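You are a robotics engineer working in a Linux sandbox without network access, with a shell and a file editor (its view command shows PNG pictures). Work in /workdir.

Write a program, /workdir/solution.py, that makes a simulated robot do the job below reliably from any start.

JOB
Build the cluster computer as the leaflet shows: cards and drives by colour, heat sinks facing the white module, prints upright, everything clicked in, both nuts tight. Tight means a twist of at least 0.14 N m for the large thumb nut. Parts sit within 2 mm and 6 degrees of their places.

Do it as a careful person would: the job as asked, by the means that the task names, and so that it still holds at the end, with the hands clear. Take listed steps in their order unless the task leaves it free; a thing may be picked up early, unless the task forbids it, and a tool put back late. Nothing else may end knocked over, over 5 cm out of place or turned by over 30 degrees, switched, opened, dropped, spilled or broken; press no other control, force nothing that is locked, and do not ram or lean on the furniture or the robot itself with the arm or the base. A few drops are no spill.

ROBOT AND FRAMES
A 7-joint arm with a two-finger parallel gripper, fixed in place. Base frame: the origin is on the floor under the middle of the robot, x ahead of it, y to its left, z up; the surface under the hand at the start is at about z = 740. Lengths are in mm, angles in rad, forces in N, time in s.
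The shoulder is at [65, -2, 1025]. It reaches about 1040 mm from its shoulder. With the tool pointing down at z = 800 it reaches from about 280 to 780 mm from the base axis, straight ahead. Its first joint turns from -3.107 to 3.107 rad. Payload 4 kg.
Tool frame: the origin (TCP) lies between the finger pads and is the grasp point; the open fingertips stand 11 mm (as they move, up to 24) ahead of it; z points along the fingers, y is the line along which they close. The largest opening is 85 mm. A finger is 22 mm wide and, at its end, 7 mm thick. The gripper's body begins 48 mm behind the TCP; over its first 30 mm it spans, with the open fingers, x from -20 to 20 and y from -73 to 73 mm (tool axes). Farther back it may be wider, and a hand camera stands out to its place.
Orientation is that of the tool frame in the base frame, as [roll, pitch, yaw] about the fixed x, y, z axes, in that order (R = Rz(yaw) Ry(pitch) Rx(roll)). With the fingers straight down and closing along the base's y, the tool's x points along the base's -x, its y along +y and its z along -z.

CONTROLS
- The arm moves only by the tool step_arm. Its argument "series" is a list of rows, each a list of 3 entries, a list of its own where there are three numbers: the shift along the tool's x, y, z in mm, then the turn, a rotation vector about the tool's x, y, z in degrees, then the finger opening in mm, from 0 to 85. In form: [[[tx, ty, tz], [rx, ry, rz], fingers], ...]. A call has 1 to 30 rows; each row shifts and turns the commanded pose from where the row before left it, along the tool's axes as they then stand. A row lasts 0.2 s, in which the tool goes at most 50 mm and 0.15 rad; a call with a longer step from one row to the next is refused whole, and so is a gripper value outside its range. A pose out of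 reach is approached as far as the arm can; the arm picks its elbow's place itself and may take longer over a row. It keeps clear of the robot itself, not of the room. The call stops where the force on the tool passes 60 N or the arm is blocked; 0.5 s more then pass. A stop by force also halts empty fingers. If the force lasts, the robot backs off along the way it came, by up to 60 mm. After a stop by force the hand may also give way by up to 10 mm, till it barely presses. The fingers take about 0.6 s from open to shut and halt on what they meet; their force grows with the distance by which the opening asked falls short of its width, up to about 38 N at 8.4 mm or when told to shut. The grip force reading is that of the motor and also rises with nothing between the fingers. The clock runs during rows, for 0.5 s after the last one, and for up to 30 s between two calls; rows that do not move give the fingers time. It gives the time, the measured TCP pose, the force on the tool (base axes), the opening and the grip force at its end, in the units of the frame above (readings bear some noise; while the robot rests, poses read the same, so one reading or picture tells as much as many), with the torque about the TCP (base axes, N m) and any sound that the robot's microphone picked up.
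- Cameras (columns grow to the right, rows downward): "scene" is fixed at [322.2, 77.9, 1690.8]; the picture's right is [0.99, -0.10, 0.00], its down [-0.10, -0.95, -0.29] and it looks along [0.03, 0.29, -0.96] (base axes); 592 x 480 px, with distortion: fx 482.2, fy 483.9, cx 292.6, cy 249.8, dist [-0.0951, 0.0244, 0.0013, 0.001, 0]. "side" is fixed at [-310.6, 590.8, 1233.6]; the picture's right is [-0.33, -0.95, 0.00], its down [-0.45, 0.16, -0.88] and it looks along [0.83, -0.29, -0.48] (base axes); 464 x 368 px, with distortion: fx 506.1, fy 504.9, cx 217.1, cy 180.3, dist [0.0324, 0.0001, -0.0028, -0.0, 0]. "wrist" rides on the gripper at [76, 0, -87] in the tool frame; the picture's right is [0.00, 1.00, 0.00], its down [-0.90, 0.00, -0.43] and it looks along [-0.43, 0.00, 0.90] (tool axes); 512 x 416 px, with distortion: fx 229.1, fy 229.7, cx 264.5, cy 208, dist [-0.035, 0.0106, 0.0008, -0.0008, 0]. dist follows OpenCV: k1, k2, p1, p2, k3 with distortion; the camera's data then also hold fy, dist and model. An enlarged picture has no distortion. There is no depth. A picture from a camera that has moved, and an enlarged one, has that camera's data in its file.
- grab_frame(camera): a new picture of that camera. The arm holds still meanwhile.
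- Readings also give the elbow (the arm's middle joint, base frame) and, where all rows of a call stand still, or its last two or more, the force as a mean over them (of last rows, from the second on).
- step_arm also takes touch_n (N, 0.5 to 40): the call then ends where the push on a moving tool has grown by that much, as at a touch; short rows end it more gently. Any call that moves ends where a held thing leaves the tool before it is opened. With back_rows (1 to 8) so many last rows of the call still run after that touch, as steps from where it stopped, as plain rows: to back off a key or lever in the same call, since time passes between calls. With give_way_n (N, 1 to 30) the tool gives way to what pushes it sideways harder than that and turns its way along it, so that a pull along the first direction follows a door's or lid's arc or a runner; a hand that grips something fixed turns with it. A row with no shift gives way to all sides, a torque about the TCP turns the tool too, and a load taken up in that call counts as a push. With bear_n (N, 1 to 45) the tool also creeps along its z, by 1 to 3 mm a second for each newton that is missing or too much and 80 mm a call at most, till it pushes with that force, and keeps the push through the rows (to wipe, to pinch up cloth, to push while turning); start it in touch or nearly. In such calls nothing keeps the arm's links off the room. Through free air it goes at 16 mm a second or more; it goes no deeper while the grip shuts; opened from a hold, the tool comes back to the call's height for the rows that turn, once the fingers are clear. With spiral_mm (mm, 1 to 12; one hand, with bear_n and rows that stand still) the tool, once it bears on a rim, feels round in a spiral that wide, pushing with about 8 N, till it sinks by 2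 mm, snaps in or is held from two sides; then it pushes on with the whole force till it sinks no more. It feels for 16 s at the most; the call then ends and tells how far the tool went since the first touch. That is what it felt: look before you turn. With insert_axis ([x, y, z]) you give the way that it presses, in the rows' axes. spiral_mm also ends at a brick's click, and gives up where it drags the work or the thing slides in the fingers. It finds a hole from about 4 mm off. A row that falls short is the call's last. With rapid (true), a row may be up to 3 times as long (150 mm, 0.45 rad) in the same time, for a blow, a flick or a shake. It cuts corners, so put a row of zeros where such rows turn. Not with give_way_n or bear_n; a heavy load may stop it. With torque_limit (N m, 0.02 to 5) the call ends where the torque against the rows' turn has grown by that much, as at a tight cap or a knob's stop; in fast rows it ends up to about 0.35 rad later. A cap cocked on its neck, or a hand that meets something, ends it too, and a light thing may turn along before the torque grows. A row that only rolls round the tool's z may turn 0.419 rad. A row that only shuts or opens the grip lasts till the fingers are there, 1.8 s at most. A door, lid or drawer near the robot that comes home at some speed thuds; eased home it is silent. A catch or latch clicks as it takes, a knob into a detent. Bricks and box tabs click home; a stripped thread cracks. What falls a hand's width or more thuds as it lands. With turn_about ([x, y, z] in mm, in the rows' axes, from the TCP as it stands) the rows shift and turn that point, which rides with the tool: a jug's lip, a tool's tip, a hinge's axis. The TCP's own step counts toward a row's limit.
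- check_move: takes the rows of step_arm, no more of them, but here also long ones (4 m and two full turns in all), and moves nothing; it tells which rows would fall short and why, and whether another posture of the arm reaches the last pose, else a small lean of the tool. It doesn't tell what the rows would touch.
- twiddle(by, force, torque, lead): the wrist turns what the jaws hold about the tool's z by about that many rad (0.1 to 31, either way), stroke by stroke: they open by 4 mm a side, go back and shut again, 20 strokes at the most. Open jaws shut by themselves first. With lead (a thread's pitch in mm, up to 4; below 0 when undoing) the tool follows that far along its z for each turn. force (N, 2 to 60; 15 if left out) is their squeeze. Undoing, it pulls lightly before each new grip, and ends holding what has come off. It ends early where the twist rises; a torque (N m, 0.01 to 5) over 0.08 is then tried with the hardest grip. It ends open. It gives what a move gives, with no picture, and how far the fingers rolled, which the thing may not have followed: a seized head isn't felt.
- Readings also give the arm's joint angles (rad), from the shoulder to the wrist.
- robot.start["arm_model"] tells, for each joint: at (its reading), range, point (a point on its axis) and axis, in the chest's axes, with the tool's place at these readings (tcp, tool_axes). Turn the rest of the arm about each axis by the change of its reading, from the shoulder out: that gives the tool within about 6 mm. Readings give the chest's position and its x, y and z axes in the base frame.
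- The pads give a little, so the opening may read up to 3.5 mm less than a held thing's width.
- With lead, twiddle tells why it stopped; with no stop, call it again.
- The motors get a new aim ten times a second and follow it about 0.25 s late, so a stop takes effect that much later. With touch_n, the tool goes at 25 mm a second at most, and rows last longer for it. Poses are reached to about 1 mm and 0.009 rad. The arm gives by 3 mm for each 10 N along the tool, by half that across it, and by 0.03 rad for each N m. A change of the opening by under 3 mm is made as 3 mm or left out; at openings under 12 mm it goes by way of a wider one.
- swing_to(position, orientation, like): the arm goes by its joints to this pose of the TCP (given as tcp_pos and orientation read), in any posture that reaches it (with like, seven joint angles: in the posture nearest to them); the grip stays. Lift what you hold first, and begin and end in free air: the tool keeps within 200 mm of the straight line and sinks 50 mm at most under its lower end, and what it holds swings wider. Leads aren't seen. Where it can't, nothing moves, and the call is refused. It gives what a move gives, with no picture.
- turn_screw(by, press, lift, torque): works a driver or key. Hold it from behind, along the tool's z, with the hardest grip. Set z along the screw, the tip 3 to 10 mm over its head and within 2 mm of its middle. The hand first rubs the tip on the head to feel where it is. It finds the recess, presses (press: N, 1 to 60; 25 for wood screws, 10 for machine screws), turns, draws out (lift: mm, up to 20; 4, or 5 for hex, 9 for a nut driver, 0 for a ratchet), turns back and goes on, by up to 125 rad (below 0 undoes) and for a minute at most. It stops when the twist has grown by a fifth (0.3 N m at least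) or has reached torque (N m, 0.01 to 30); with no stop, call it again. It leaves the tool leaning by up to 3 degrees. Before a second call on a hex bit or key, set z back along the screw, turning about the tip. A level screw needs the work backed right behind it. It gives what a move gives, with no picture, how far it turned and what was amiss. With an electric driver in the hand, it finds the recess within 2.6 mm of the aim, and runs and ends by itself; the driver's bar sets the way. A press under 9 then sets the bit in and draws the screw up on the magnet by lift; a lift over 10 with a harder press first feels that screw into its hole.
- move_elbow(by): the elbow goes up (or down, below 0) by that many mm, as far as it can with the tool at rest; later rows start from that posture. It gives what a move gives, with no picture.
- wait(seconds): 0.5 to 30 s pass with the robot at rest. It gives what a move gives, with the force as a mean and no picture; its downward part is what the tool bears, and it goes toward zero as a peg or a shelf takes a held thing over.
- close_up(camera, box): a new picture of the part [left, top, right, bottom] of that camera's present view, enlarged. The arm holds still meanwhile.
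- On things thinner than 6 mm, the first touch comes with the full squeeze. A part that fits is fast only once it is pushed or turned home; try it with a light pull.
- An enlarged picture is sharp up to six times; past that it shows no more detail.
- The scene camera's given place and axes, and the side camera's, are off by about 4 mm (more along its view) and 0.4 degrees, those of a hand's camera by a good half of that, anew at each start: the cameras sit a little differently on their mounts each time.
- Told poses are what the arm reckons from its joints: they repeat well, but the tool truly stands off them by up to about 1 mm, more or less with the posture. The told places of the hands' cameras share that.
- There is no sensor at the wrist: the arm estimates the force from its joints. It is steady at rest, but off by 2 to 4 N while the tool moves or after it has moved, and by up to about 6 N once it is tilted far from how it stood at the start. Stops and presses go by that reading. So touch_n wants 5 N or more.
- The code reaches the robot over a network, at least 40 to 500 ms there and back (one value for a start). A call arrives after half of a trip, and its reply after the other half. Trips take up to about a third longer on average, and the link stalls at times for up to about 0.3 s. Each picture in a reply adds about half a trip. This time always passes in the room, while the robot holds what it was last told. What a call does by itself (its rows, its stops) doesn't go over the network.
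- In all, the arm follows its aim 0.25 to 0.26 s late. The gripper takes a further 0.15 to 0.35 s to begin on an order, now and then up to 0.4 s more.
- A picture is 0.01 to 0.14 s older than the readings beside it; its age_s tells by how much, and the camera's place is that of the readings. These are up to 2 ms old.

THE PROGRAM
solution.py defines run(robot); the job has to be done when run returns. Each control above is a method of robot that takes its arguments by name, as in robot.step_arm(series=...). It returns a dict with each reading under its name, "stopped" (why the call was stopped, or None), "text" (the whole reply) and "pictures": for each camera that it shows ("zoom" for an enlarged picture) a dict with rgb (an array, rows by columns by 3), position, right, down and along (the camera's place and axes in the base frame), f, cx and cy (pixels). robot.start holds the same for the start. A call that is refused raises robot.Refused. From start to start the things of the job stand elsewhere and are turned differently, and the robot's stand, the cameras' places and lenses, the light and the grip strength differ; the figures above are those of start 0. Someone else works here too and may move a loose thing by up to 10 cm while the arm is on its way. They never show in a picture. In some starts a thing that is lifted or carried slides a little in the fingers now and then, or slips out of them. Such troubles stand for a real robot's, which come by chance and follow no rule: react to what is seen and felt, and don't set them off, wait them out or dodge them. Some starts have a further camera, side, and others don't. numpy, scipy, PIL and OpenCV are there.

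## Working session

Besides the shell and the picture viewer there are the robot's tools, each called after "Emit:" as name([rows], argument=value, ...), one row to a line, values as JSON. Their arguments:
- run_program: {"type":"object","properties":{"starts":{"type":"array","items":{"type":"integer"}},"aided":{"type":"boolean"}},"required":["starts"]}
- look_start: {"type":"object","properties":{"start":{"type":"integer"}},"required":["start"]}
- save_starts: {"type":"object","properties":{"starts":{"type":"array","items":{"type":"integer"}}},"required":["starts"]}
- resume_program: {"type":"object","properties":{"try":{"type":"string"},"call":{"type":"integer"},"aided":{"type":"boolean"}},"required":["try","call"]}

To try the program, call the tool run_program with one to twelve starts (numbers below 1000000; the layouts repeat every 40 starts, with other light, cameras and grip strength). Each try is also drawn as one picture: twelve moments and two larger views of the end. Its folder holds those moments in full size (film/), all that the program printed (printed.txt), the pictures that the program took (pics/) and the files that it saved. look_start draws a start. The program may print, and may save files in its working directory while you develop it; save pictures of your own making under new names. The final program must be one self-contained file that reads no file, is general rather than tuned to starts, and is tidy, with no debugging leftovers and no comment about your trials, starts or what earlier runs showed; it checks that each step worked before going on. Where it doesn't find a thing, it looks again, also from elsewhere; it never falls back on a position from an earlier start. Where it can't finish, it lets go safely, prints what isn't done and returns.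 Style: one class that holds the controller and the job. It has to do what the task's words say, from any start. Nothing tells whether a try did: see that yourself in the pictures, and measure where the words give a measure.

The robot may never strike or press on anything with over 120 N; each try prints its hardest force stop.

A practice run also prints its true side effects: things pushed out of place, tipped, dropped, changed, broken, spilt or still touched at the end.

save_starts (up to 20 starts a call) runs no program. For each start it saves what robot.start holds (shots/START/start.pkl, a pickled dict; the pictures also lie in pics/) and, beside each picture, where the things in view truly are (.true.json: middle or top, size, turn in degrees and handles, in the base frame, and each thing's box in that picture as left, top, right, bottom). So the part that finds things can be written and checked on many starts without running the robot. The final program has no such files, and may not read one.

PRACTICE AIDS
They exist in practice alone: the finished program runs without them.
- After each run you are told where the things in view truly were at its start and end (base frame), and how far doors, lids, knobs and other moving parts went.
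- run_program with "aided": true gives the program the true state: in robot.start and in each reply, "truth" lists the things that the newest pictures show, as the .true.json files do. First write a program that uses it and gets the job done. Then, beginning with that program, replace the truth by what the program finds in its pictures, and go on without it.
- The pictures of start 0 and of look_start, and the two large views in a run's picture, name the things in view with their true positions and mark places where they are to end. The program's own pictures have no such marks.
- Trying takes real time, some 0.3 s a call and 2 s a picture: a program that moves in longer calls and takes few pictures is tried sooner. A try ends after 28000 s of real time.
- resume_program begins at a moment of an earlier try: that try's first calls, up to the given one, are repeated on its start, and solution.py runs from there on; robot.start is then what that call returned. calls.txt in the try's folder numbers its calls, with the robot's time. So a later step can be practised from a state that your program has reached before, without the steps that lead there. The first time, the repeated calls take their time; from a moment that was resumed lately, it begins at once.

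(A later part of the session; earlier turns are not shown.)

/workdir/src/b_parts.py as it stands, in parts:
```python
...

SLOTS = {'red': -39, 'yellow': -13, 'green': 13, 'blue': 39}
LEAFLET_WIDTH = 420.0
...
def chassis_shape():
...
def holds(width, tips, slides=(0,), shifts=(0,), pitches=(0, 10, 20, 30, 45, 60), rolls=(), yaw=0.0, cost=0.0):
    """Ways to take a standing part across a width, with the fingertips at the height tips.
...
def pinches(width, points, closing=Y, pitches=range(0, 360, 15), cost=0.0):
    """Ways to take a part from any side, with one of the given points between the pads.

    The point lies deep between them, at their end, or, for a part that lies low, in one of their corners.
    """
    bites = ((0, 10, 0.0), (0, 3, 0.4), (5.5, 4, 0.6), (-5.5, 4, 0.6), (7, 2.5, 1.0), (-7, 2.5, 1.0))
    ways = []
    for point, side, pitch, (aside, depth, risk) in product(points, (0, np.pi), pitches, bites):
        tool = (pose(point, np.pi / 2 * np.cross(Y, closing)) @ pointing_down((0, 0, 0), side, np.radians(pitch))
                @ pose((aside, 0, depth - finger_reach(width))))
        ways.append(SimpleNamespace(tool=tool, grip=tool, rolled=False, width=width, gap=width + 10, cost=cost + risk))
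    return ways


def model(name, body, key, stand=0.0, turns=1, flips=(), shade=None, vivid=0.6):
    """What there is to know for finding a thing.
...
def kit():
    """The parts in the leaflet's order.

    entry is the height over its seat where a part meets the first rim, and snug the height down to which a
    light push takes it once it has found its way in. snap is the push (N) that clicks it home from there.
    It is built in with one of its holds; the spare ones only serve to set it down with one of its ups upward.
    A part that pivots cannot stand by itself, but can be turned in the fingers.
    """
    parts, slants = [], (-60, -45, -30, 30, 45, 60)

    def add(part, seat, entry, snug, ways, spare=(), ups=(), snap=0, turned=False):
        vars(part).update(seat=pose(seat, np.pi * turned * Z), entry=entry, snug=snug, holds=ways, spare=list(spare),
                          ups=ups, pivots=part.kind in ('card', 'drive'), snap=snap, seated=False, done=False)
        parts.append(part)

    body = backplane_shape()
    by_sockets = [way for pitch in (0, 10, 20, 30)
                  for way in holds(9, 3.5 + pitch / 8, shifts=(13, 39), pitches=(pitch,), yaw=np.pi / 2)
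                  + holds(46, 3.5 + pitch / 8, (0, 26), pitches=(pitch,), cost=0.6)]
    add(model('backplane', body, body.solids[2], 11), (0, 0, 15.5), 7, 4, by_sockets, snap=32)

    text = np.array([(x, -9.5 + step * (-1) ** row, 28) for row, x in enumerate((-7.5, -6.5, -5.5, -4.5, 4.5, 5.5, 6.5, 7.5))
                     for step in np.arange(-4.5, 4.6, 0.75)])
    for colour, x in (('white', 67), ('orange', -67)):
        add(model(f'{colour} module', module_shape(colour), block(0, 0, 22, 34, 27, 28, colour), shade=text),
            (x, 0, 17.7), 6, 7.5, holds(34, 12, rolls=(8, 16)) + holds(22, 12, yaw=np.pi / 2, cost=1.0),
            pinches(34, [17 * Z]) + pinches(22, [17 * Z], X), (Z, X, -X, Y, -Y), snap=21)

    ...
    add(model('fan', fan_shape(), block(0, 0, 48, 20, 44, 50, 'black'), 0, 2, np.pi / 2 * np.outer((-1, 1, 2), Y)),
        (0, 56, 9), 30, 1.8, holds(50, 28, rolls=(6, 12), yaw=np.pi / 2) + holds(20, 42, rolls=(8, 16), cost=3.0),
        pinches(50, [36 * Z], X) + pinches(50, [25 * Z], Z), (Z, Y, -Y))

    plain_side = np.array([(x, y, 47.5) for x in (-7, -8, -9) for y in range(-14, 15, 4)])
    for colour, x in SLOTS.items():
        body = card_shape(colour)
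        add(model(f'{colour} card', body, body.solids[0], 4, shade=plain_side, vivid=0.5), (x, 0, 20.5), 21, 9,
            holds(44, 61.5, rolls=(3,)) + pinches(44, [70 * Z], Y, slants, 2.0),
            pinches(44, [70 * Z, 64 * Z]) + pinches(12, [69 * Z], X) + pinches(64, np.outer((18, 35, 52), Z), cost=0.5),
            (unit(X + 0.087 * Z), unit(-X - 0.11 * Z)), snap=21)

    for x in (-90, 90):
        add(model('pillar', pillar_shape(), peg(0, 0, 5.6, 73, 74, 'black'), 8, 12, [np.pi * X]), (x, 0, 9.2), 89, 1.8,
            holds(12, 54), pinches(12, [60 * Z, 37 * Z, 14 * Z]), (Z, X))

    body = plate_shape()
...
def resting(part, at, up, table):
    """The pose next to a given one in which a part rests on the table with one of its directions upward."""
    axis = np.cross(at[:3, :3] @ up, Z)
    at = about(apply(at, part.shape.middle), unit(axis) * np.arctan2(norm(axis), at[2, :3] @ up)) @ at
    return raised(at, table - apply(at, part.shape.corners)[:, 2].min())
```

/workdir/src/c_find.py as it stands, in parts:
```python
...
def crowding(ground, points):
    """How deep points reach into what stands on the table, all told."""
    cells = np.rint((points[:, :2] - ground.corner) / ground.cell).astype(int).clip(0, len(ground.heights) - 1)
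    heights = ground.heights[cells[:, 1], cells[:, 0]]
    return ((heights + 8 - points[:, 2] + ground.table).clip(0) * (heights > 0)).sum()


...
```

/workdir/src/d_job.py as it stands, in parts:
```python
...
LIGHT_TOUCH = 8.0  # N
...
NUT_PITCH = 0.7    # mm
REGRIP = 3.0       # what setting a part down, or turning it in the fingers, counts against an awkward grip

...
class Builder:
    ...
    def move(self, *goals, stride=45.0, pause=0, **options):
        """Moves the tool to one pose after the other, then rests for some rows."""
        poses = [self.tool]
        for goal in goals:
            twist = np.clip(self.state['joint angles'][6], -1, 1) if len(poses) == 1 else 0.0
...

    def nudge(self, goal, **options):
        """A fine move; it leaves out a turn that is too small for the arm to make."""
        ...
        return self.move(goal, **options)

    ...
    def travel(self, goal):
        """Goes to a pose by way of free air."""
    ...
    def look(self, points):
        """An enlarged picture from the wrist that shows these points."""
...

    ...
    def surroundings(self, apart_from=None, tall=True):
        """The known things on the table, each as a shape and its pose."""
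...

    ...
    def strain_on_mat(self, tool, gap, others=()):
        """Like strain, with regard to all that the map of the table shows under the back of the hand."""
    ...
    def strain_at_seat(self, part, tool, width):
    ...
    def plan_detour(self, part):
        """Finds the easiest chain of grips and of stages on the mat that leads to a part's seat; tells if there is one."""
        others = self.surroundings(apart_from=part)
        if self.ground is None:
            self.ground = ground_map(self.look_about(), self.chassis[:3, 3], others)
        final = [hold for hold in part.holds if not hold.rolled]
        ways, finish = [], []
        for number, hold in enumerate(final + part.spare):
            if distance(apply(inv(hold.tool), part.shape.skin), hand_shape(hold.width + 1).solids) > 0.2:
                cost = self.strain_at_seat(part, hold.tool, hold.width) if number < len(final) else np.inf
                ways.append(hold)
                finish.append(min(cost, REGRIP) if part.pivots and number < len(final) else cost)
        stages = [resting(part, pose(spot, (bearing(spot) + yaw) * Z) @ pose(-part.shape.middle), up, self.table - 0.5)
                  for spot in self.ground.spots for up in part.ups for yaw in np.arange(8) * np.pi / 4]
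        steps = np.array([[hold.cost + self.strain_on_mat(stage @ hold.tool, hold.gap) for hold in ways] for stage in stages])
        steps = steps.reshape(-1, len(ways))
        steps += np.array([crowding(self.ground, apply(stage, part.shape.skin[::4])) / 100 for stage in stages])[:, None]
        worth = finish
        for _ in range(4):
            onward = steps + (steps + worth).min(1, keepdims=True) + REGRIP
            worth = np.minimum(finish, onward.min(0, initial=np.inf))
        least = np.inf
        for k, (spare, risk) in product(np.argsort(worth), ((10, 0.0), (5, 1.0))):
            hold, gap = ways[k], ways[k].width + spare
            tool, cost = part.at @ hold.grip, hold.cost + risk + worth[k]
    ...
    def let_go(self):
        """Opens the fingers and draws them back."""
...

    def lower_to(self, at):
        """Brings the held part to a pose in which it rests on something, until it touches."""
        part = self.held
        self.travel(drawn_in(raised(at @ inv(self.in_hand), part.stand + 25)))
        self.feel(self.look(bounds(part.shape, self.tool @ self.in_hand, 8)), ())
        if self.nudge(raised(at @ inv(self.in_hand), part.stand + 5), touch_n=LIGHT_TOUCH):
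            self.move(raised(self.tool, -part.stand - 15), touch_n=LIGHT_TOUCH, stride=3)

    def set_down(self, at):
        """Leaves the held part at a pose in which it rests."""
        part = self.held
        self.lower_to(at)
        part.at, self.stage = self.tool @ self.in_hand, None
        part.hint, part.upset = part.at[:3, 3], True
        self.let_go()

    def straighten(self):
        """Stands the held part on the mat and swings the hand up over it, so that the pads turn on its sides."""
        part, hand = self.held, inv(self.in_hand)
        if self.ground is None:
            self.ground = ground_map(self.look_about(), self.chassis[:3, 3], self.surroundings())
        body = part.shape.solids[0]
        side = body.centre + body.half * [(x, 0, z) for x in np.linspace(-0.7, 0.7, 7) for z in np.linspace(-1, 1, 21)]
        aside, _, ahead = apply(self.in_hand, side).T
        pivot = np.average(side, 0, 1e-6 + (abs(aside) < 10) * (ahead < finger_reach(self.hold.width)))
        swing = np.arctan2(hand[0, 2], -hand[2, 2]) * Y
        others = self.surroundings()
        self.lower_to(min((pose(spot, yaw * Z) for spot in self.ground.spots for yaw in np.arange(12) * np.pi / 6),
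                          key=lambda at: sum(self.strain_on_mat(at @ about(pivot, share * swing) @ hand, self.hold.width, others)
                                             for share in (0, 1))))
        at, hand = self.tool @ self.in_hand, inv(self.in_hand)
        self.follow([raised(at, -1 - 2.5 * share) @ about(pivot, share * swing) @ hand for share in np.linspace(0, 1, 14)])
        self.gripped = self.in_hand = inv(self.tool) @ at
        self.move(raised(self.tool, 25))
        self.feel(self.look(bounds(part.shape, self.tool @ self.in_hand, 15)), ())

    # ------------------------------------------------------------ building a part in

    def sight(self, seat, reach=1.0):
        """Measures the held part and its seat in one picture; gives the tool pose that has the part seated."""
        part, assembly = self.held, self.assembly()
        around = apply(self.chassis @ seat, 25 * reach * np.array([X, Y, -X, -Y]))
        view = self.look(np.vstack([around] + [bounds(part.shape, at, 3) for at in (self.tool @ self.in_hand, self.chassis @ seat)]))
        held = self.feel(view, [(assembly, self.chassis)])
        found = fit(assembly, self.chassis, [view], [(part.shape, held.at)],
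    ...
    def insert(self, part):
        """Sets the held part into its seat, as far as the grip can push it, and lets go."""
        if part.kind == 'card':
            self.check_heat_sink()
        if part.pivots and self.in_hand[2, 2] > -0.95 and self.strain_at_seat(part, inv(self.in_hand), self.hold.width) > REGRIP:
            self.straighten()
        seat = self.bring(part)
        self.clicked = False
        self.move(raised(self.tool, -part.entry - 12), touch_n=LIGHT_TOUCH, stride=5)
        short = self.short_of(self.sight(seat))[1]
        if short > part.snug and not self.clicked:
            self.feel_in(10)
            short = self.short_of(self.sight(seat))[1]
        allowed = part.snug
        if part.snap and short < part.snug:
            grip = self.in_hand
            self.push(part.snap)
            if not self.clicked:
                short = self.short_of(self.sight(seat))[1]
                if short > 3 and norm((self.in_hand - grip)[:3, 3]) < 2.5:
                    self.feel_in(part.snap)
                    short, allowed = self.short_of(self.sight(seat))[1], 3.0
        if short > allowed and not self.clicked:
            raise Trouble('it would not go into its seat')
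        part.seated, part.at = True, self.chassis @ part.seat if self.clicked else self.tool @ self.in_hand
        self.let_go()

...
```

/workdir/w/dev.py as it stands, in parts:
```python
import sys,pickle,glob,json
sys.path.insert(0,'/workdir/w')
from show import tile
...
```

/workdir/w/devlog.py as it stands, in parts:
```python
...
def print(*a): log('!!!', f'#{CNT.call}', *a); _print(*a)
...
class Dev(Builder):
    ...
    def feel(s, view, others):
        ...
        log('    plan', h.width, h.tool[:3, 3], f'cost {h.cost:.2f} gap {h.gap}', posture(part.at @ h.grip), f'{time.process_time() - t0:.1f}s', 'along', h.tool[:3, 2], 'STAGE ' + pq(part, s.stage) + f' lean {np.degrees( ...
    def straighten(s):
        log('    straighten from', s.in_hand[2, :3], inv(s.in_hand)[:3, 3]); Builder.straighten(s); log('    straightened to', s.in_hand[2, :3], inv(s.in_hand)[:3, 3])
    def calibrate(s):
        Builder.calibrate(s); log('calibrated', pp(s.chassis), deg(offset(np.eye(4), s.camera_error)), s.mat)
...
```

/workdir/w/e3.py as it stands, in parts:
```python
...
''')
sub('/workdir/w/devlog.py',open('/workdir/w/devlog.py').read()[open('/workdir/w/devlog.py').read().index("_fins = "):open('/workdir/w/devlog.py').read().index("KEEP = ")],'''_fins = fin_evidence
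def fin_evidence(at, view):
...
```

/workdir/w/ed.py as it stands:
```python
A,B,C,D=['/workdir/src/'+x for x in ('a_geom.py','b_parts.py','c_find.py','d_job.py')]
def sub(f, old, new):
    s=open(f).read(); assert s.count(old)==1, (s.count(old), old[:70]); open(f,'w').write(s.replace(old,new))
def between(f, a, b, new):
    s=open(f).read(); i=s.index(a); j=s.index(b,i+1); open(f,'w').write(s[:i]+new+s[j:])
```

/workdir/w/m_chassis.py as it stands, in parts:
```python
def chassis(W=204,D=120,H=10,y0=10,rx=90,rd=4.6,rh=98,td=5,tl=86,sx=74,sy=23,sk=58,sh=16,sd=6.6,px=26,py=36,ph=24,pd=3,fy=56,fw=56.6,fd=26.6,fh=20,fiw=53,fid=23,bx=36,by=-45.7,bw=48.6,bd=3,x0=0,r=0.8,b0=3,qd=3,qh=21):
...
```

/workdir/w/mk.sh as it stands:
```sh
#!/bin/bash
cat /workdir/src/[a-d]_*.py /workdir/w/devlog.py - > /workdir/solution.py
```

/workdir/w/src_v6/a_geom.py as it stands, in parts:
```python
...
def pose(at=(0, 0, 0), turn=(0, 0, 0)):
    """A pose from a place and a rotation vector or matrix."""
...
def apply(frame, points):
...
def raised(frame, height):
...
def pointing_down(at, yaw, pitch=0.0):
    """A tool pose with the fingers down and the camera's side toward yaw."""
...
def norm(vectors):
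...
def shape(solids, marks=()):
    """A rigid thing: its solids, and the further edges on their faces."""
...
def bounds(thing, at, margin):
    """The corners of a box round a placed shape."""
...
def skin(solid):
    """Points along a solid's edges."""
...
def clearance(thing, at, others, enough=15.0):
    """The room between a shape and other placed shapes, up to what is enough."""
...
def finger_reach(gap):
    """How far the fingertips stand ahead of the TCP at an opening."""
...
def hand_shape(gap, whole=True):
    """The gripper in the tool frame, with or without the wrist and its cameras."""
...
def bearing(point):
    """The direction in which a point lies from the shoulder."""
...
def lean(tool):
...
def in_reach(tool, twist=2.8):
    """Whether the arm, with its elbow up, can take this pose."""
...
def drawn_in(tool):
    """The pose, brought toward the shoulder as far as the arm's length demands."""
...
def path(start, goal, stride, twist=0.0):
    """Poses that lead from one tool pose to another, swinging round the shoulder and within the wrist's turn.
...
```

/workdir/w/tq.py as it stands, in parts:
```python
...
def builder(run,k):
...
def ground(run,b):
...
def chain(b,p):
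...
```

```bash
cd /workdir; rm -rf w/src_v7; cp -r src w/src_v7; cd w; cat > /tmp/e.py <<'E'
import sys; sys.path.insert(0,'/workdir/w')
from ed import *
sub(B,"SLOTS = {'red': -39, 'yellow': -13, 'green': 13, 'blue': 39}","SLOTS = {'blue': 39, 'green': 13, 'yellow': -13, 'red': -39}")
sub(B,"model('backplane', body, body.solids[2], 11)","model('backplane', body, body.solids[3], 11)")
sub(B,"""    It is built in with one of its holds; the spare ones only serve to set it down with one of its ups upward.
    A part that pivots cannot stand by itself, but can be turned in the fingers.
""","""    It is built in with one of its holds; the spare ones only serve to set it down with one of its ups upward.
    The cards go in from the white module on, which leaves room for a hand that took one up off its heat sink.
""")
sub(B,"ups=ups, pivots=part.kind in ('card', 'drive'), snap=snap, seated=False, done=False)","ups=ups, snap=snap, seated=False, done=False)")
sub(B,"holds(44, 61.5, rolls=(3,)) + pinches(44, [70 * Z], Y, slants, 2.0),","holds(44, 61.5, rolls=(3,)) + pinches(44, [69 * Z], Y, slants, 2.0) + pinches(44, [74 * Z], Y, (-45, 45), 3.0),")
sub(B,"bites = ((0, 10, 0.0), (0, 3, 0.4), (5.5, 4, 0.6), (-5.5, 4, 0.6), (7, 2.5, 1.0), (-7, 2.5, 1.0))","bites = ((0, 10, 0.0), (0, 3, 0.5), (5.5, 6.5, 0.3), (-5.5, 6.5, 0.3), (5.5, 4, 0.6), (-5.5, 4, 0.6),\n             (7, 2.5, 1.0), (-7, 2.5, 1.0))")
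between(D,"    def straighten(self):","    # ------------------------------------------------------------ building a part in","")
sub(D,"""        if part.pivots and self.in_hand[2, 2] > -0.95 and self.strain_at_seat(part, inv(self.in_hand), self.hold.width) > REGRIP:
            self.straighten()
""","")
sub(D,"""                cost = self.strain_at_seat(part, hold.tool, hold.width) if number < len(final) else np.inf
                ways.append(hold)
                finish.append(min(cost, REGRIP) if part.pivots and number < len(final) else cost)
""","""                ways.append(hold)
                finish.append(self.strain_at_seat(part, hold.tool, hold.width) if number < len(final) else np.inf)
""")
sub(D,"# what setting a part down, or turning it in the fingers, counts against an awkward grip","# what setting a part down counts against an awkward grip")
between(D,"    def lower_to(self, at):","    # ------------------------------------------------------------ building a part in",'''    def set_down(self, at):
        """Lowers the held part to a pose in which it rests, until it touches, and leaves it there."""
        part = self.held
        self.travel(drawn_in(raised(at @ inv(self.in_hand), part.stand + 25)))
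        self.feel(self.look(bounds(part.shape, self.tool @ self.in_hand, 8)), ())
        if self.nudge(raised(at @ inv(self.in_hand), part.stand + 5), touch_n=LIGHT_TOUCH):
            self.move(raised(self.tool, -part.stand - 15), touch_n=LIGHT_TOUCH, stride=3)
        part.at, self.stage = self.tool @ self.in_hand, None
        part.hint, part.upset = part.at[:3, 3], True
        self.hold.cost += 0.3
        self.let_go()

''')
s=open('/workdir/w/devlog.py').read(); i=s.index("    def straighten(s):"); j=s.index("    def calibrate(s):"); open('/workdir/w/devlog.py','w').write(s[:i]+s[j:])
E
python /tmp/e.py; grep -n "pivot" ../src/*.py; cat dev.py | head -30; cat fs.py; cat ti.py | head -30; cat tf.py | head -30
```

```text
import sys,pickle,glob,json
sys.path.insert(0,'/workdir/w')
from show import tile
import numpy as np
np.set_printoptions(suppress=True,precision=2,linewidth=160)
for f in sorted(glob.glob('/workdir/src/[a-c]_*.py')): exec(compile(open(f).read(),f,'exec'))
def rawview(pic,gap=85,tool=None,fix=np.eye(4)):
    R=np.c_[pic['right'],pic['down'],pic['along']]; u,_,vt=np.linalg.svd(R)
    told=pose(pic['position'],u@vt)
    img=cv2.GaussianBlur(pic['rgb'].astype(np.float32),(0,0),1.0)
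    v=SimpleNamespace(told=told,camera=told@fix,f=pic['f'],centre=np.array([pic['cx'],pic['cy']]),image=img,rgb=pic['rgb'],cover=[])
    if tool is not None: v.cover=[(hand_shape(gap,False),tool)]; v.tool=tool
    return v
def toolpose(r): return pose(r['tcp_pos'],Rotation.from_euler('xyz',r['orientation']).as_matrix())
def ortho(v,at,xr,yr,z,s):
    xs=np.arange(xr[0],xr[1],1/s); ys=np.arange(yr[1],yr[0],-1/s)
    G=np.stack(list(np.meshgrid(xs,ys))+[np.full((len(ys),len(xs)),float(z))],-1)
    im=sample(v.rgb,project(v,apply(at,G))).copy()
    return im
def grid(im,xr,yr,s,step=10):
    o=im.copy()
    for x in np.arange(np.ceil(xr[0]/step)*step,xr[1],step): cv2.line(o,(int(round((x-xr[0])*s)),0),(int(round((x-xr[0])*s)),9999),(255,255,0) if x else (255,0,0),1)
    for y in np.arange(np.ceil(yr[0]/step)*step,yr[1],step): cv2.line(o,(0,int(round((yr[1]-y)*s))),(9999,int(round((yr[1]-y)*s))),(255,255,0) if y else (255,0,0),1)
    return cv2.addWeighted(o,0.25,im,0.75,0)
def draw(v,items,s=1,others=(),gain=1.0):
    im=cv2.resize(np.clip(v.rgb*gain,0,255).astype(np.uint8),None,fx=s,fy=s,interpolation=cv2.INTER_CUBIC)
    for th,at in items:
        pl,_,w,_=edges_in_view(th,at,v,[o for o in list(items)+list(others) if o[1] is not at])
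        for p in (project(v,apply(at,pl))+0.5)*s-0.5: cv2.circle(im,(int(p[0]*16),int(p[1]*16)),14,(255,0,255),-1,cv2.LINE_AA,4)
    return im
from crops import *
import time
def cases(pattern='02[7-9]*|03*'):
    out=[]
    for d in sorted(x for p in pattern.split('|') for x in glob.glob('/workdir/runs/'+p)):
        try: F=pickle.load(open(d+'/fallen.pkl','rb'))
        except Exception: continue
        for e in F: e['run']=d.split('/')[-1]; out.append(e)
    return out
def setup(e):
    P=kit(); V=views_of(e['run'],e['views']); k=[i for i,p in enumerate(P) if p.name==e['name'] and e['parts'][i] is None][0]
    others=[(q.shape,at) for q,at in zip(P,e['parts']) if at is not None]+[(chassis_shape(),V[0].chassis)]
    return P[k],V,others
# offline test of identify on saved survey views
import os,sys,time
os.environ['OMP_NUM_THREADS']='1'
exec(open('/workdir/w/dev.py').read())
exec(compile(open('/workdir/src/d_job.py').read(),'d','exec'))
def offline(d):
    s=int(d.split('start')[1]); V=loadviews(d); old=int(d[:3])<22
    if old:
        V=loadviews(d,range(7,15)); m=prep(V); ch=V[0].chassis
    else:
        V=loadviews(d,range(12,30)); m=V[0].mat; ch=V[0].chassis
        for v in V: v.maps={}
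    b=Builder.__new__(Builder); b.parts=kit(); b.chassis=ch; b.chassis_shape=chassis_shape(); b.leaflets=[]; b.held=None; b.table=740.
    while len(b.leaflets)<3 and (at:=leaflet(V,ch[:3,3])) is not None:
        b.leaflets.append((leaflet_shape(130,3),at))
        for v in V: v.cover.append(b.leaflets[-1]); v.maps.pop('open',None)
    return s,b,V
if __name__=='__main__':
  for d in sys.argv[1:]:
    s,b,V=offline(d); _,T=truth_parts(s); t0=time.time(); R={}
    _s=search
    def search(part,*a):
        R[part.name]=r=_s(part,*a); return r
    b.identify(b.parts,V,b.chassis[:3,3],480); search=_s; out=[]
    for p in b.parts:
        if p.at is None:
            c=[norm((t.at[:3,3]-p.hint)[:2]) for t in T if t.name==p.name and t.at is not None] if p.hint is not None else [-1]
            out.append(f'{p.name}: NONE hint {min(c,default=-2):.0f} '+' '.join(f'{f.support:.2f}/{f.match:.2f}' for f in R[p.name][:1])); continue
        c=[(norm((t.at-p.at)[:2,3]),np.degrees(wrap(heading(p.at)-heading(t.at)))) for t in T if t.name==p.name and t.at is not None]
        e=min(c) if c else None
from td0 import *
import time
S=samples(); ids=eval(sys.argv[1]); out=[]
for i in ids:
    e=S[i]; t=e['t']; P=kit(); p=P[e['k']]
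    if t is None: continue
    V=views_of(e['run'],range(e['views'][0],e['views'][1]+1)); others=[(q.shape,at) for q,at in zip(P,e['parts']) if at is not None]+[(chassis_shape(),V[0].chassis)]
    t0=time.time(); R=search_fallen(p,V,e['spot'],220,others); c=np.array(t['centre'])
    def err(f): return norm(apply(f.at,p.shape.middle)-c), abs(np.degrees(np.arccos(f.at[2,2]))-t['tilt'])
    good=[f for f in R if err(f)[0]<4 and (err(f)[1]<7 or p.kind in('pillar','fan','plate'))]; bad=[f for f in R if err(f)[0]>30]; amb=[f for f in R if not any(f is g for g in good+bad)]
    ok=bool(good) and good[0] is R[0]
    print(i,p.name,f"t{t['tilt']}",'ok  ' if ok else 'FAIL',f'good {good[0].score:.2f} ({good[0].support:.2f}/{good[0].match:.2f}) err {err(good[0])[0]:.1f} {err(good[0])[1]:.0f}' if good else 'good -',f'near {amb[0].score:.2f} {err(amb[0])[0]:.0f} {err(amb[0])[1]:.0f}' if amb else '',f'far {bad[0].score:.2f}' if bad else '',f'{time.time()-t0:.0f}s',flush=True)
```

```bash
cd /workdir/w; cat >> dev.py <<'E'
import os
if os.environ.get('OLD','0')=='1':
    _kit=kit
    def kit(): P=_kit(); return P[:6]+P[6:10][::-1]+P[10:15]+P[15:][::-1]
E
cat > tq2.py <<'E'
# planner chains for lying cards with the new order, from old states
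exec(open('/workdir/w/tq.py').read().split("if __name__")[0])
rng=np.random.default_rng(1)
for run in sys.argv[1:]:
    for k in (6,7,9):
      for up in (0,1):
        if not os.path.exists(f'/workdir/runs/{run}/state_6.pkl'): continue
        b=builder(run,6); P=b.parts; P[6:10]=P[6:10][::-1]; p=P[k]; home=p.at
        if home is None: continue
        for q in P[6:k]: q.at,q.done,q.seated=b.chassis@q.seat,True,True
        p.at=None; b.ground=ground(run,b); p.upset=True
        for _ in range(200):
            at=resting(p,pose(home[:3,3]+np.r_[rng.normal(0,50,2),0],rng.uniform(0,6.28)*Z),p.ups[up],b.table)
            if clearance(p.shape,at,b.surroundings())>1 and crowding(b.ground,apply(at,p.shape.skin[::4]))<12*len(p.shape.skin[::4]): break
        p.at=at; t0=time.time(); print(run[-3:],k,p.name,'down' if up else 'up  ',*chain(b,p),f'cost {b.hold.cost:.1f}' if b.hold else '',f'{time.time()-t0:.0f}s',flush=True)
E
export OMP_NUM_THREADS=1 OLD=1; (python tq2.py 025_start279 025_start268 025_start283 025_start291 > tp1.txt 2>&1 &); python tq2.py 025_start273 025_start281 025_start284 025_start299 > tp2.txt 2>&1; sleep 20; cat tp1.txt tp2.txt
```

```text
279 6 blue card up   64@5(0.0)>5 44@25(0.0)>seat60(2.1) cost 2.0 22s
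279 6 blue card down NONE cost 0.0 10s
279 7 green card up   44@40(0.1)>seat45(2.4) cost 3.5 10s
279 7 green card down 44@51(0.4)>seat45(1.6) cost 1.5 10s
279 9 red card up   NONE cost 0.0 9s
279 9 red card down NONE cost 0.0 9s
268 6 blue card up   64@5(0.0)>5 44@40(0.0)>seat45(1.9) cost 1.5 23s
268 6 blue card down NONE cost 0.0 11s
268 7 green card up   NONE cost 0.0 11s
268 7 green card down 44@9(0.0)>9 44@51(0.1)>seat45(1.6) cost 1.5 26s
268 9 red card up   NONE cost 0.0 13s
268 9 red card down 44@9(0.0)>9 44@51(0.1)>seat45(1.6) cost 1.5 27s
283 6 blue card up   44@40(0.8)>seat45(1.6) cost 1.5 11s
283 6 blue card down NONE cost 0.0 10s
283 7 green card up   NONE cost 0.0 12s
283 7 green card down 64@9(0.1)>9 44@51(0.4)>seat45(1.6) cost 1.5 28s
283 9 red card up   NONE cost 0.0 11s
283 9 red card down 44@36(0.0)>seat60(2.1) cost 2.0 15s
291 6 blue card up   64@5(0.4)>5 44@40(0.0)>seat45(1.6) cost 1.5 24s
291 6 blue card down NONE cost 0.0 13s
291 7 green card up   NONE cost 0.0 11s
291 7 green card down 64@6(0.0)>6 44@51(0.2)>seat45(1.6) cost 1.5 22s
291 9 red card up   NONE cost 0.0 10s
291 9 red card down 44@6(0.0)>6 44@51(0.2)>seat45(1.6) cost 1.5 21s
273 6 blue card up   64@5(0.0)>5 64@5(0.0)>5 64@5(0.0)>5 64@5(0.0)>5 64@5(0.0)>5 64@5(0.0)>5 LOOP cost 0.8 68s
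273 6 blue card down NONE cost 0.0 10s
273 7 green card up   NONE cost 0.0 10s
273 7 green card down 44@6(0.0)>6 44@51(0.4)>seat45(1.6) cost 1.5 23s
273 9 red card up   NONE cost 0.0 10s
273 9 red card down 44@36(0.0)>seat60(2.1) cost 2.0 12s
281 6 blue card up   44@5(0.0)>5 44@40(0.0)>seat45(1.6) cost 1.5 21s
281 6 blue card down NONE cost 0.0 13s
281 7 green card up   NONE cost 0.0 12s
281 7 green card down 64@6(0.0)>6 44@51(0.2)>seat45(1.6) cost 1.5 28s
281 9 red card up   NONE cost 0.0 12s
281 9 red card down 44@36(0.0)>seat60(2.1) cost 2.0 10s
284 6 blue card up   44@5(0.0)>5 44@40(0.0)>seat45(1.6) cost 1.5 23s
284 6 blue card down 44@51(1.6)>seat45(1.6) cost 3.0 12s
284 7 green card up   44@40(0.1)>seat45(2.4) cost 3.5 14s
284 7 green card down 44@6(0.0)>6 44@51(0.1)>seat45(1.6) cost 1.5 32s
284 9 red card up   NONE cost 0.0 10s
284 9 red card down 44@51(0.4)>seat45(1.6) cost 1.5 10s
299 6 blue card up   64@5(0.1)>5 44@40(0.0)>seat45(1.6) cost 1.5 21s
299 6 blue card down NONE cost 0.0 10s
299 7 green card up   NONE cost 0.0 11s
299 7 green card down 64@6(1.6)>6 44@51(0.3)>seat45(1.6) cost 1.5 20s
299 9 red card up   44@40(0.3)>seat45(2.4) cost 3.5 10s
299 9 red card down 44@9(0.0)>9 44@51(0.4)>seat45(1.6) cost 1.5 19s
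```

```bash
cd /workdir/w; cat > t25.py <<'E'
exec(open('/workdir/w/tq.py').read().split("if __name__")[0])
for run in ('025_start279','025_start268','025_start283'):
  for k in (6,7,9):
    b=builder(run,6); P=b.parts; P[6:10]=P[6:10][::-1]; p=P[k]
    for q in P[6:k]: q.at,q.done,q.seated=b.chassis@q.seat,True,True
    print(run,p.name,pose(turn=-bearing(b.chassis[:3,3])*Z)[:2,:2]@b.chassis[:2,0], norm(b.chassis[:2,3]))
    for up in (0,1):
        lie=resting(p,np.eye(4),p.ups[up],0); out=[]
        for h in p.holds:
            if not h.rolled and apply(lie@h.tool,hand_shape(54).corners)[:,2].min()>0.5 and lean(lie@h.tool)<1.15:
                t=b.chassis@p.seat@h.tool
                out.append(f"{np.degrees(lean(t)):.0f}:{b.strain_at_seat(p,h.tool,h.width):.1f}{'' if in_reach(t) else 'R'}")
        print('  ','down' if up else 'up',*out)
E
python t25.py
```

```text
025_start279 red card [-0.36 -0.93] 613.066295125551
   up 60:inf 45:inf 45:1.6 60:inf 60:inf 60:inf 60:inf 60:inf 45:inf 45:inf 45:inf 30:1.0 30:1.0 30:1.0 45:1.6 45:1.6 45:1.6 60:inf 60:inf 60:inf 60:inf 45:inf 45:inf 45:inf 45:inf 45:1.6 45:1.6 45:1.6 45:1.6
   down 60:infR 60:infR 45:infR 45:infR 60:infR 60:infR 60:infR 60:infR 60:infR 60:infR 60:infR 60:infR 45:infR 45:infR 45:infR 45:infR 45:infR 45:infR
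025_start279 yellow card [-0.36 -0.93] 613.066295125551
   up 60:inf 45:1.6 45:1.6 60:inf 60:inf 60:inf 60:inf 60:inf 45:1.6 45:1.6 45:1.6 30:1.0 30:1.0 30:1.0 45:1.6 45:1.6 45:1.6 60:inf 60:inf 60:inf 60:inf 45:1.6 45:1.6 45:1.6 45:1.6 45:1.6 45:1.6 45:1.6 45:1.6
   down 60:infR 60:infR 45:inf 45:inf 60:infR 60:infR 60:infR 60:infR 60:infR 60:infR 60:infR 60:infR 45:inf 45:inf 45:inf 45:inf 45:inf 45:inf
025_start279 blue card [-0.36 -0.93] 613.066295125551
   up 60:2.1 45:1.6 45:1.6 60:2.1 60:2.1 60:2.1 60:2.1 60:2.1 45:1.6 45:1.6 45:1.6 30:1.0 30:1.0 30:1.0 45:1.6 45:1.6 45:1.6 60:2.1 60:2.1 60:2.1 60:2.1 45:1.6 45:1.6 45:1.6 45:1.6 45:1.6 45:1.6 45:1.6 45:1.6
   down 60:inf 60:inf 45:inf 45:inf 60:inf 60:inf 60:inf 60:inf 60:inf 60:inf 60:inf 60:inf 45:inf 45:inf 45:inf 45:inf 45:inf 45:inf
025_start268 red card [0.25 0.97] 559.4221284737064
   up 60:inf 45:inf 45:1.6 60:inf 60:inf 60:inf 60:inf 60:inf 45:inf 45:inf 45:inf 30:1.0 30:1.0 30:1.0 45:1.6 45:1.6 45:1.6 60:inf 60:inf 60:inf 60:inf 45:inf 45:inf 45:inf 45:inf 45:1.6 45:1.6 45:1.6 45:1.6
   down 60:2.1 60:2.1 45:1.6 45:1.6 60:2.1 60:2.1 60:2.1 60:2.1 60:2.1 60:2.1 60:2.1 60:2.1 45:1.6 45:1.6 45:1.6 45:1.6 45:1.6 45:1.6
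025_start268 yellow card [0.25 0.97] 559.4221284737064
   up 60:inf 45:1.6 45:1.6 60:inf 60:inf 60:inf 60:inf 60:inf 45:1.6 45:1.6 45:1.6 30:1.0 30:1.0 30:1.0 45:1.6 45:1.6 45:1.6 60:inf 60:inf 60:inf 60:inf 45:1.6 45:1.6 45:1.6 45:1.6 45:1.6 45:1.6 45:1.6 45:1.6
   down 60:inf 60:inf 45:inf 45:inf 60:inf 60:inf 60:inf 60:inf 60:inf 60:inf 60:inf 60:inf 45:inf 45:inf 45:inf 45:inf 45:inf 45:inf
025_start268 blue card [0.25 0.97] 559.4221284737064
   up 60:2.1 45:1.6 45:1.6 60:2.2 60:2.1 60:2.1 60:2.1 60:2.1 45:1.6 45:1.6 45:1.6 30:1.0 30:1.0 30:1.0 45:1.6 45:1.6 45:1.6 60:2.2 60:2.2 60:2.2 60:2.2 45:1.6 45:1.6 45:1.6 45:1.6 45:1.6 45:1.6 45:1.6 45:1.6
   down 60:inf 60:inf 45:inf 45:inf 60:inf 60:inf 60:inf 60:inf 60:inf 60:inf 60:inf 60:inf 45:inf 45:inf 45:inf 45:inf 45:inf 45:inf
025_start283 red card [-0.08 -1.  ] 612.4139006841037
   up 60:inf 45:inf 45:1.6 60:inf 60:inf 60:inf 60:inf 60:inf 45:inf 45:inf 45:inf 30:1.0 30:1.0 30:1.0 45:1.6 45:1.6 45:1.6 60:inf 60:inf 60:inf 60:inf 45:inf 45:inf 45:inf 45:inf 45:1.6 45:1.6 45:1.6 45:1.6
   down 60:3.0 60:inf 45:1.9 45:1.6 60:2.3 60:inf 60:2.9 60:3.0 60:inf 60:inf 60:inf 60:inf 45:2.0 45:1.8 45:1.8 45:1.6 45:1.6 45:1.6
025_start283 yellow card [-0.08 -1.  ] 612.4139006841037
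   up 60:inf 45:1.6 45:1.6 60:inf 60:inf 60:inf 60:inf 60:inf 45:1.6 45:1.6 45:1.6 30:1.0 30:1.0 30:1.0 45:1.6 45:1.6 45:1.6 60:inf 60:inf 60:inf 60:inf 45:1.6 45:1.6 45:1.6 45:1.6 45:1.6 45:1.6 45:1.6 45:1.6
   down 60:inf 60:inf 45:inf 45:inf 60:inf 60:inf 60:inf 60:inf 60:inf 60:inf 60:inf 60:inf 45:inf 45:inf 45:inf 45:inf 45:inf 45:inf
025_start283 blue card [-0.08 -1.  ] 612.4139006841037
   up 60:2.1 45:1.6 45:1.6 60:2.1 60:2.1 60:2.1 60:2.1 60:2.1 45:1.6 45:1.6 45:1.6 30:1.0 30:1.0 30:1.0 45:1.6 45:1.6 45:1.6 60:2.1 60:2.1 60:2.1 60:2.1 45:1.6 45:1.6 45:1.6 45:1.6 45:1.6 45:1.6 45:1.6 45:1.6
   down 60:inf 60:inf 45:inf 45:inf 60:inf 60:inf 60:inf 60:inf 60:inf 60:inf 60:inf 60:inf 45:inf 45:inf 45:inf 45:inf 45:inf 45:inf
```

```bash
cd /workdir/w; OLD=1 OMP_NUM_THREADS=1 python t25.py
```

```text
025_start279 blue card [-0.36 -0.93] 613.066295125551
   up 60:2.1 45:1.6 45:1.6 60:2.1 60:2.1 60:2.1 60:2.1 60:2.1 45:1.6 45:1.6 45:1.6 30:1.0 30:1.0 30:1.0 45:1.6 45:1.6 45:1.6 60:2.1 60:2.1 60:2.1 60:2.1 45:1.6 45:1.6 45:1.6 45:1.6 45:1.6 45:1.6 45:1.6 45:1.6
   down 60:inf 60:inf 45:inf 45:1.6 60:inf 60:inf 60:inf 60:inf 60:inf 60:inf 60:inf 60:inf 45:inf 45:inf 45:inf 45:inf 45:inf 45:inf
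025_start279 green card [-0.36 -0.93] 613.066295125551
   up 60:inf 45:inf 45:inf 60:inf 60:inf 60:inf 60:inf 60:inf 45:inf 45:inf 45:inf 30:inf 30:inf 30:inf 45:inf 45:inf 45:inf 60:inf 60:inf 60:inf 60:inf 45:2.4 45:inf 45:inf 45:inf 45:2.4 45:inf 45:inf 45:inf
   down 60:infR 60:infR 45:1.6 45:1.6 60:infR 60:infR 60:infR 60:infR 60:infR 60:infR 60:infR 60:infR 45:1.6 45:1.6 45:1.6 45:1.6 45:1.6 45:1.6
025_start279 red card [-0.36 -0.93] 613.066295125551
   up 60:inf 45:inf 45:inf 60:inf 60:inf 60:inf 60:inf 60:inf 45:inf 45:inf 45:inf 30:inf 30:inf 30:inf 45:inf 45:inf 45:inf 60:inf 60:inf 60:inf 60:inf 45:inf 45:inf 45:inf 45:inf 45:2.4 45:inf 45:inf 45:inf
   down 60:infR 60:infR 45:infR 45:infR 60:infR 60:infR 60:infR 60:infR 60:infR 60:infR 60:infR 60:infR 45:infR 45:infR 45:infR 45:infR 45:infR 45:infR
025_start268 blue card [0.25 0.97] 559.4221284737064
   up 60:inf 45:1.9 45:1.6 60:2.2 60:inf 60:inf 60:inf 60:inf 45:2.0 45:1.8 45:1.8 30:1.0 30:1.0 30:1.0 45:1.6 45:1.6 45:1.6 60:2.2 60:2.2 60:2.2 60:2.2 45:1.6 45:1.6 45:1.6 45:1.6 45:1.6 45:1.6 45:1.6 45:1.6
   down 60:inf 60:inf 45:inf 45:1.6 60:inf 60:inf 60:inf 60:inf 60:inf 60:inf 60:inf 60:inf 45:inf 45:inf 45:inf 45:inf 45:inf 45:inf
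025_start268 green card [0.25 0.97] 559.4221284737064
   up 60:inf 45:inf 45:inf 60:inf 60:inf 60:inf 60:inf 60:inf 45:inf 45:inf 45:inf 30:inf 30:inf 30:inf 45:inf 45:inf 45:inf 60:inf 60:inf 60:inf 60:inf 45:2.4 45:inf 45:inf 45:inf 45:2.4 45:inf 45:inf 45:inf
   down 60:inf 60:inf 45:1.6 45:1.6 60:inf 60:inf 60:inf 60:inf 60:inf 60:inf 60:inf 60:inf 45:1.6 45:1.6 45:1.6 45:1.6 45:1.6 45:1.6
025_start268 red card [0.25 0.97] 559.4221284737064
   up 60:inf 45:inf 45:inf 60:inf 60:inf 60:inf 60:inf 60:inf 45:inf 45:inf 45:inf 30:inf 30:inf 30:inf 45:inf 45:inf 45:inf 60:inf 60:inf 60:inf 60:inf 45:inf 45:inf 45:inf 45:inf 45:2.4 45:inf 45:inf 45:inf
   down 60:2.1 60:2.1 45:1.6 45:1.6 60:2.1 60:2.1 60:2.1 60:2.1 60:2.1 60:2.1 60:2.1 60:2.1 45:1.6 45:1.6 45:1.6 45:1.6 45:1.6 45:1.6
025_start283 blue card [-0.08 -1.  ] 612.4139006841037
   up 60:2.1 45:1.6 45:1.6 60:2.1 60:2.1 60:2.1 60:2.1 60:2.1 45:1.6 45:1.6 45:1.6 30:1.0 30:1.0 30:1.0 45:1.6 45:1.6 45:1.6 60:2.1 60:2.1 60:2.1 60:2.1 45:1.6 45:1.6 45:1.6 45:1.6 45:1.6 45:1.6 45:1.6 45:1.6
   down 60:inf 60:inf 45:inf 45:1.6 60:inf 60:inf 60:inf 60:inf 60:inf 60:inf 60:inf 60:inf 45:inf 45:inf 45:inf 45:inf 45:inf 45:inf
025_start283 green card [-0.08 -1.  ] 612.4139006841037
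   up 60:inf 45:inf 45:inf 60:inf 60:inf 60:inf 60:inf 60:inf 45:inf 45:inf 45:inf 30:inf 30:inf 30:inf 45:inf 45:inf 45:inf 60:inf 60:inf 60:inf 60:inf 45:2.4 45:inf 45:inf 45:inf 45:2.4 45:inf 45:inf 45:inf
   down 60:inf 60:inf 45:1.6 45:1.6 60:inf 60:inf 60:inf 60:inf 60:inf 60:inf 60:inf 60:inf 45:1.6 45:1.6 45:1.6 45:1.6 45:1.6 45:1.6
025_start283 red card [-0.08 -1.  ] 612.4139006841037
   up 60:inf 45:inf 45:inf 60:inf 60:inf 60:inf 60:inf 60:inf 45:inf 45:inf 45:inf 30:inf 30:inf 30:inf 45:inf 45:inf 45:inf 60:inf 60:inf 60:inf 60:inf 45:inf 45:inf 45:inf 45:inf 45:2.4 45:inf 45:inf 45:inf
   down 60:2.1 60:2.1 45:1.6 45:1.6 60:2.1 60:2.1 60:2.1 60:2.1 60:2.1 60:2.1 60:2.1 60:2.1 45:1.6 45:1.6 45:1.6 45:1.6 45:1.6 45:1.6
```

```bash
cd /workdir/w; cat > t26.py <<'E'
exec(open('/workdir/w/tq.py').read().split("if __name__")[0])
P=kit(); ch=chassis_shape()
base=[(ch,np.eye(4))]+[(p.shape,p.seat) for p in P[:6]]
side=np.array([(x,0,z) for x in np.arange(-5.25,5.3,0.5) for z in np.arange(60.75,75.3,0.5)])
for k in (7,9):
  p=P[k]; O=base+[(q.shape,q.seat) for q in P[6:k]]
  lie=resting(p,np.eye(4),p.ups[0],0)
  for pitch in (25,30,35,40,45,50):
    out=[]
    for sd,aside,depth in product((0,np.pi),np.arange(-10,10.1,1),np.arange(-3,8,1)):
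        tool=pose(69*Z)@pose(turn=np.radians(pitch)*Y)@pointing_down((0,0,0),sd)@pose((aside,0,depth-finger_reach(44)))
        t=apply(lie@tool,hand_shape(54).corners)[:,2].min()
        if t<1.2 or t>2.5: continue
        c=min(clearance(hand_shape(g),p.seat@tool,O) for g in (43,50))
        if c<0.8: continue
        q=apply(inv(tool),side); area=((abs(q[:,0])<10)&(q[:,2]<finger_reach(44))).sum()*0.25
        out.append((area,round(sd),aside,depth,round(t,1),round(c,1)))
    print(p.name,pitch,f'lean {np.degrees(lean(lie@tool)):.0f}',[tuple(map(float,o)) for o in sorted(out)[::-1][:3]])
E
OMP_NUM_THREADS=1 python t26.py
```

```text
green card 25 lean 60 [(95.25, 0.0, 3.0, 2.0, 1.2, 1.2), (83.25, 0.0, 3.0, 1.0, 1.7, 1.2), (71.5, 0.0, 2.0, 0.0, 1.4, 2.2)]
green card 30 lean 55 [(84.0, 0.0, 2.0, 1.0, 1.5, 0.8), (71.5, 0.0, 2.0, 0.0, 2.1, 0.8), (71.5, 0.0, 1.0, 0.0, 1.3, 1.8)]
green card 35 lean 50 [(71.5, 0.0, 0.0, 0.0, 1.4, 1.4), (58.25, 0.0, 0.0, -1.0, 2.0, 1.4), (58.25, 0.0, -1.0, -1.0, 1.3, 2.4)]
green card 40 lean 45 [(71.5, 3.0, 1.0, 0.0, 1.3, 0.8), (71.5, 0.0, -1.0, 0.0, 1.3, 0.8), (57.0, 3.0, 2.0, -1.0, 1.3, 1.8)]
green card 45 lean 40 [(57.75, 3.0, 3.0, -1.0, 1.5, 1.2), (57.75, 0.0, -3.0, -1.0, 1.5, 1.2), (42.75, 3.0, 4.0, -2.0, 1.6, 2.2)]
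green card 50 lean 35 [(53.0, 3.0, 5.0, -1.0, 1.3, 1.5), (53.0, 0.0, -5.0, -1.0, 1.3, 1.5), (41.0, 3.0, 5.0, -2.0, 2.1, 1.5)]
red card 25 lean 60 [(95.25, 0.0, 3.0, 2.0, 1.2, 1.2), (83.25, 0.0, 3.0, 1.0, 1.7, 1.2), (71.5, 0.0, 2.0, 0.0, 1.4, 2.2)]
red card 30 lean 55 [(84.0, 0.0, 2.0, 1.0, 1.5, 0.8), (71.5, 0.0, 2.0, 0.0, 2.1, 0.8), (71.5, 0.0, 1.0, 0.0, 1.3, 1.8)]
red card 35 lean 50 [(71.5, 0.0, 0.0, 0.0, 1.4, 1.4), (58.25, 0.0, 0.0, -1.0, 2.0, 1.4), (58.25, 0.0, -1.0, -1.0, 1.3, 2.4)]
red card 40 lean 45 [(71.5, 3.0, 1.0, 0.0, 1.3, 0.8), (71.5, 0.0, -1.0, 0.0, 1.3, 0.8), (57.0, 3.0, 2.0, -1.0, 1.3, 1.8)]
red card 45 lean 40 [(57.75, 3.0, 3.0, -1.0, 1.5, 1.2), (42.75, 3.0, 4.0, -2.0, 1.6, 2.2), (42.75, 3.0, 3.0, -2.0, 2.2, 1.2)]
red card 50 lean 35 [(53.0, 3.0, 5.0, -1.0, 1.3, 1.5), (41.0, 3.0, 5.0, -2.0, 2.1, 1.5), (39.5, 3.0, 6.0, -2.0, 1.5, 2.5)]
```

```bash
cd /workdir/w; cat > /tmp/e.py <<'E'
import sys; sys.path.insert(0,'/workdir/w')
from ed import *
sub(B,"holds(44, 61.5, rolls=(3,)) + pinches(44, [69 * Z], Y, slants, 2.0) + pinches(44, [74 * Z], Y, (-45, 45), 3.0),","holds(44, 61.5, rolls=(3,)) + pinches(44, [69 * Z], Y, slants, 2.0)\n            + holds(44, 70, (0, 1), pitches=(35, 40), cost=2.0),")
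sub(B,"parts, slants = [], (-60, -45, -30, 30, 45, 60)","parts, slants = [], (*range(-60, -25, 5), *range(30, 65, 5))")
E
python /tmp/e.py; export OMP_NUM_THREADS=1 OLD=1; (python tq2.py 025_start279 025_start268 025_start283 > tp1.txt 2>&1 &); python tq2.py 025_start273 025_start281 025_start284 > tp2.txt 2>&1; sleep 20; cat tp1.txt tp2.txt
```

```text
Still running in the background as job /tmp/bash_jobs.1000/cf03ffeefac4 (pid 9527).
```

```bash
cd /workdir/w; sleep 45; cat tp1.txt tp2.txt
```

```text
279 6 blue card up   64@5(0.0)>5 44@25(0.0)>seat60(2.1) cost 2.0 25s
279 6 blue card down 64@21(0.0)>21 64@6(0.0)>6 64@6(0.0)>6 64@6(0.0)>6 64@6(0.0)>6 64@6(0.0)>6 LOOP cost 0.5 70s
279 7 green card up   44@50(0.4)>seat35(2.0) cost 3.2 12s
279 7 green card down 44@51(0.4)>seat45(1.6) cost 1.5 13s
279 9 red card up   44@5(0.1)>5 44@5(0.0)>5 44@5(0.0)>5 44@5(0.0)>5 44@5(0.0)>5 44@5(0.0)>5 LOOP cost 0.3 70s
279 9 red card down 44@56(1.0)>seat40(1.4) cost 3.0 11s
268 6 blue card up   44@35(0.9)>seat50(1.8) cost 2.5 14s
268 6 blue card down 64@9(0.0)>9 44@41(0.3)>seat55(1.9) cost 2.5 30s
268 7 green card up   44@10(0.0)>10 44@45(0.0)>seat40(2.2) cost 3.4 33s
268 7 green card down 44@9(0.0)>9 44@51(0.1)>seat45(1.6) cost 1.5 33s
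268 9 red card up   44@5(0.0)>5 44@45(0.0)>seat40(2.2) cost 3.4 28s
268 9 red card down 44@9(0.0)>9 44@51(0.1)>seat45(1.6) cost 1.5 38s
283 6 blue card up   44@40(0.8)>seat45(1.6) cost 1.5 17s
283 6 blue card down 64@6(0.5)>6 44@41(0.0)>seat55(2.5) cost 2.6 40s
283 7 green card up   64@5(0.1)>5 44@50(0.4)>seat35(2.0) cost 3.2 30s
283 7 green card down 64@9(0.1)>9 44@51(0.4)>seat45(1.6) cost 1.5 33s
283 9 red card up   44@5(0.0)>5 44@45(0.2)>seat40(2.2) cost 3.4 27s
283 9 red card down 44@36(0.0)>seat60(2.1) cost 2.0 12s
273 6 blue card up   64@5(0.0)>5 64@5(0.0)>5 64@5(0.0)>5 64@5(0.0)>5 64@5(0.0)>5 64@5(0.0)>5 LOOP cost 0.8 77s
273 6 blue card down 64@9(0.0)>9 44@41(0.5)>seat55(1.9) cost 2.5 27s
273 7 green card up   44@25(0.4)>25 44@50(0.3)>seat35(2.0) cost 3.2 28s
273 7 green card down 44@6(0.0)>6 44@51(0.4)>seat45(1.6) cost 1.5 29s
273 9 red card up   44@45(0.2)>seat40(2.2) cost 3.4 12s
273 9 red card down 44@36(0.0)>seat60(2.1) cost 2.0 13s
281 6 blue card up   44@5(0.0)>5 44@40(0.0)>seat45(1.6) cost 1.5 26s
281 6 blue card down 44@41(0.2)>seat55(1.9) cost 2.5 17s
281 7 green card up   44@5(0.0)>5 44@50(0.1)>seat35(2.0) cost 3.2 38s
281 7 green card down 64@6(0.0)>6 44@51(0.2)>seat45(1.6) cost 1.5 43s
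281 9 red card up   44@45(0.2)>seat40(2.2) cost 3.4 18s
281 9 red card down 44@36(0.0)>seat60(2.1) cost 2.0 17s
284 6 blue card up   44@5(0.0)>5 44@40(0.0)>seat45(1.6) cost 1.5 40s
284 6 blue card down 44@41(0.5)>seat55(1.9) cost 2.5 21s
284 7 green card up   44@45(0.3)>seat40(2.2) cost 3.4 17s
284 7 green card down 44@6(0.0)>6 44@51(0.1)>seat45(1.6) cost 1.5 33s
284 9 red card up   44@5(0.0)>5 44@50(0.2)>seat35(2.0) cost 3.2 28s
284 9 red card down 44@51(0.4)>seat45(1.6) cost 1.5 13s
```

```bash
cd /workdir/w; cat > /tmp/e.py <<'E'
import sys; sys.path.insert(0,'/workdir/w')
from ed import *
sub(D,"""        steps = np.array([[hold.cost + self.strain_on_mat(stage @ hold.tool, hold.gap) for hold in ways] for stage in stages])
        steps = steps.reshape(-1, len(ways))
""","""        steps = np.array([[hold.cost + self.strain_on_mat(stage @ hold.tool, hold.gap, others if cost < np.inf else ())
                           for hold, cost in zip(ways, finish)] for stage in stages]).reshape(-1, len(ways))
""")
E
python /tmp/e.py; export OMP_NUM_THREADS=1 OLD=1; (python tq2.py 025_start279 > tp1.txt 2>&1 &); python tq2.py 025_start273 > tp2.txt 2>&1; sleep 20; cat tp1.txt tp2.txt
```

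```text
279 6 blue card up   64@5(0.0)>5 44@25(0.0)>seat60(2.1) cost 2.0 59s
279 6 blue card down 64@21(0.0)>21 44@41(0.5)>seat55(2.0) cost 2.5 53s
279 7 green card up   44@50(0.4)>seat35(2.0) cost 3.2 17s
279 7 green card down 44@51(0.4)>seat45(1.6) cost 1.5 18s
279 9 red card up   44@5(0.0)>5 44@45(0.7)>seat40(2.2) cost 3.4 27s
279 9 red card down 44@56(1.0)>seat40(1.4) cost 3.0 13s
273 6 blue card up   44@5(0.0)>5 44@40(0.0)>seat45(1.6) cost 1.5 68s
273 6 blue card down 64@9(0.0)>9 44@41(0.5)>seat55(1.9) cost 2.5 58s
273 7 green card up   44@25(0.4)>25 44@50(0.3)>seat35(2.0) cost 3.2 45s
273 7 green card down 44@6(0.0)>6 44@51(0.4)>seat45(1.6) cost 1.5 37s
273 9 red card up   44@45(0.2)>seat40(2.2) cost 3.4 19s
273 9 red card down 44@36(0.0)>seat60(2.1) cost 2.0 19s
```

```bash
cd /workdir; echo 'def run(robot): b = Dev(robot); guarded(b.build)' | w/mk.sh; python w/lint.py 2>&1 | tail; python -c "import ast;ast.parse(open('solution.py').read())"
```

```text
Traceback (most recent call last):
  File "/workdir/w/lint.py", line 2, in <module>
    src=open(sys.argv[1]).read(); t=ast.parse(src)
             ~~~~~~~~^^^
IndexError: list index out of range
```

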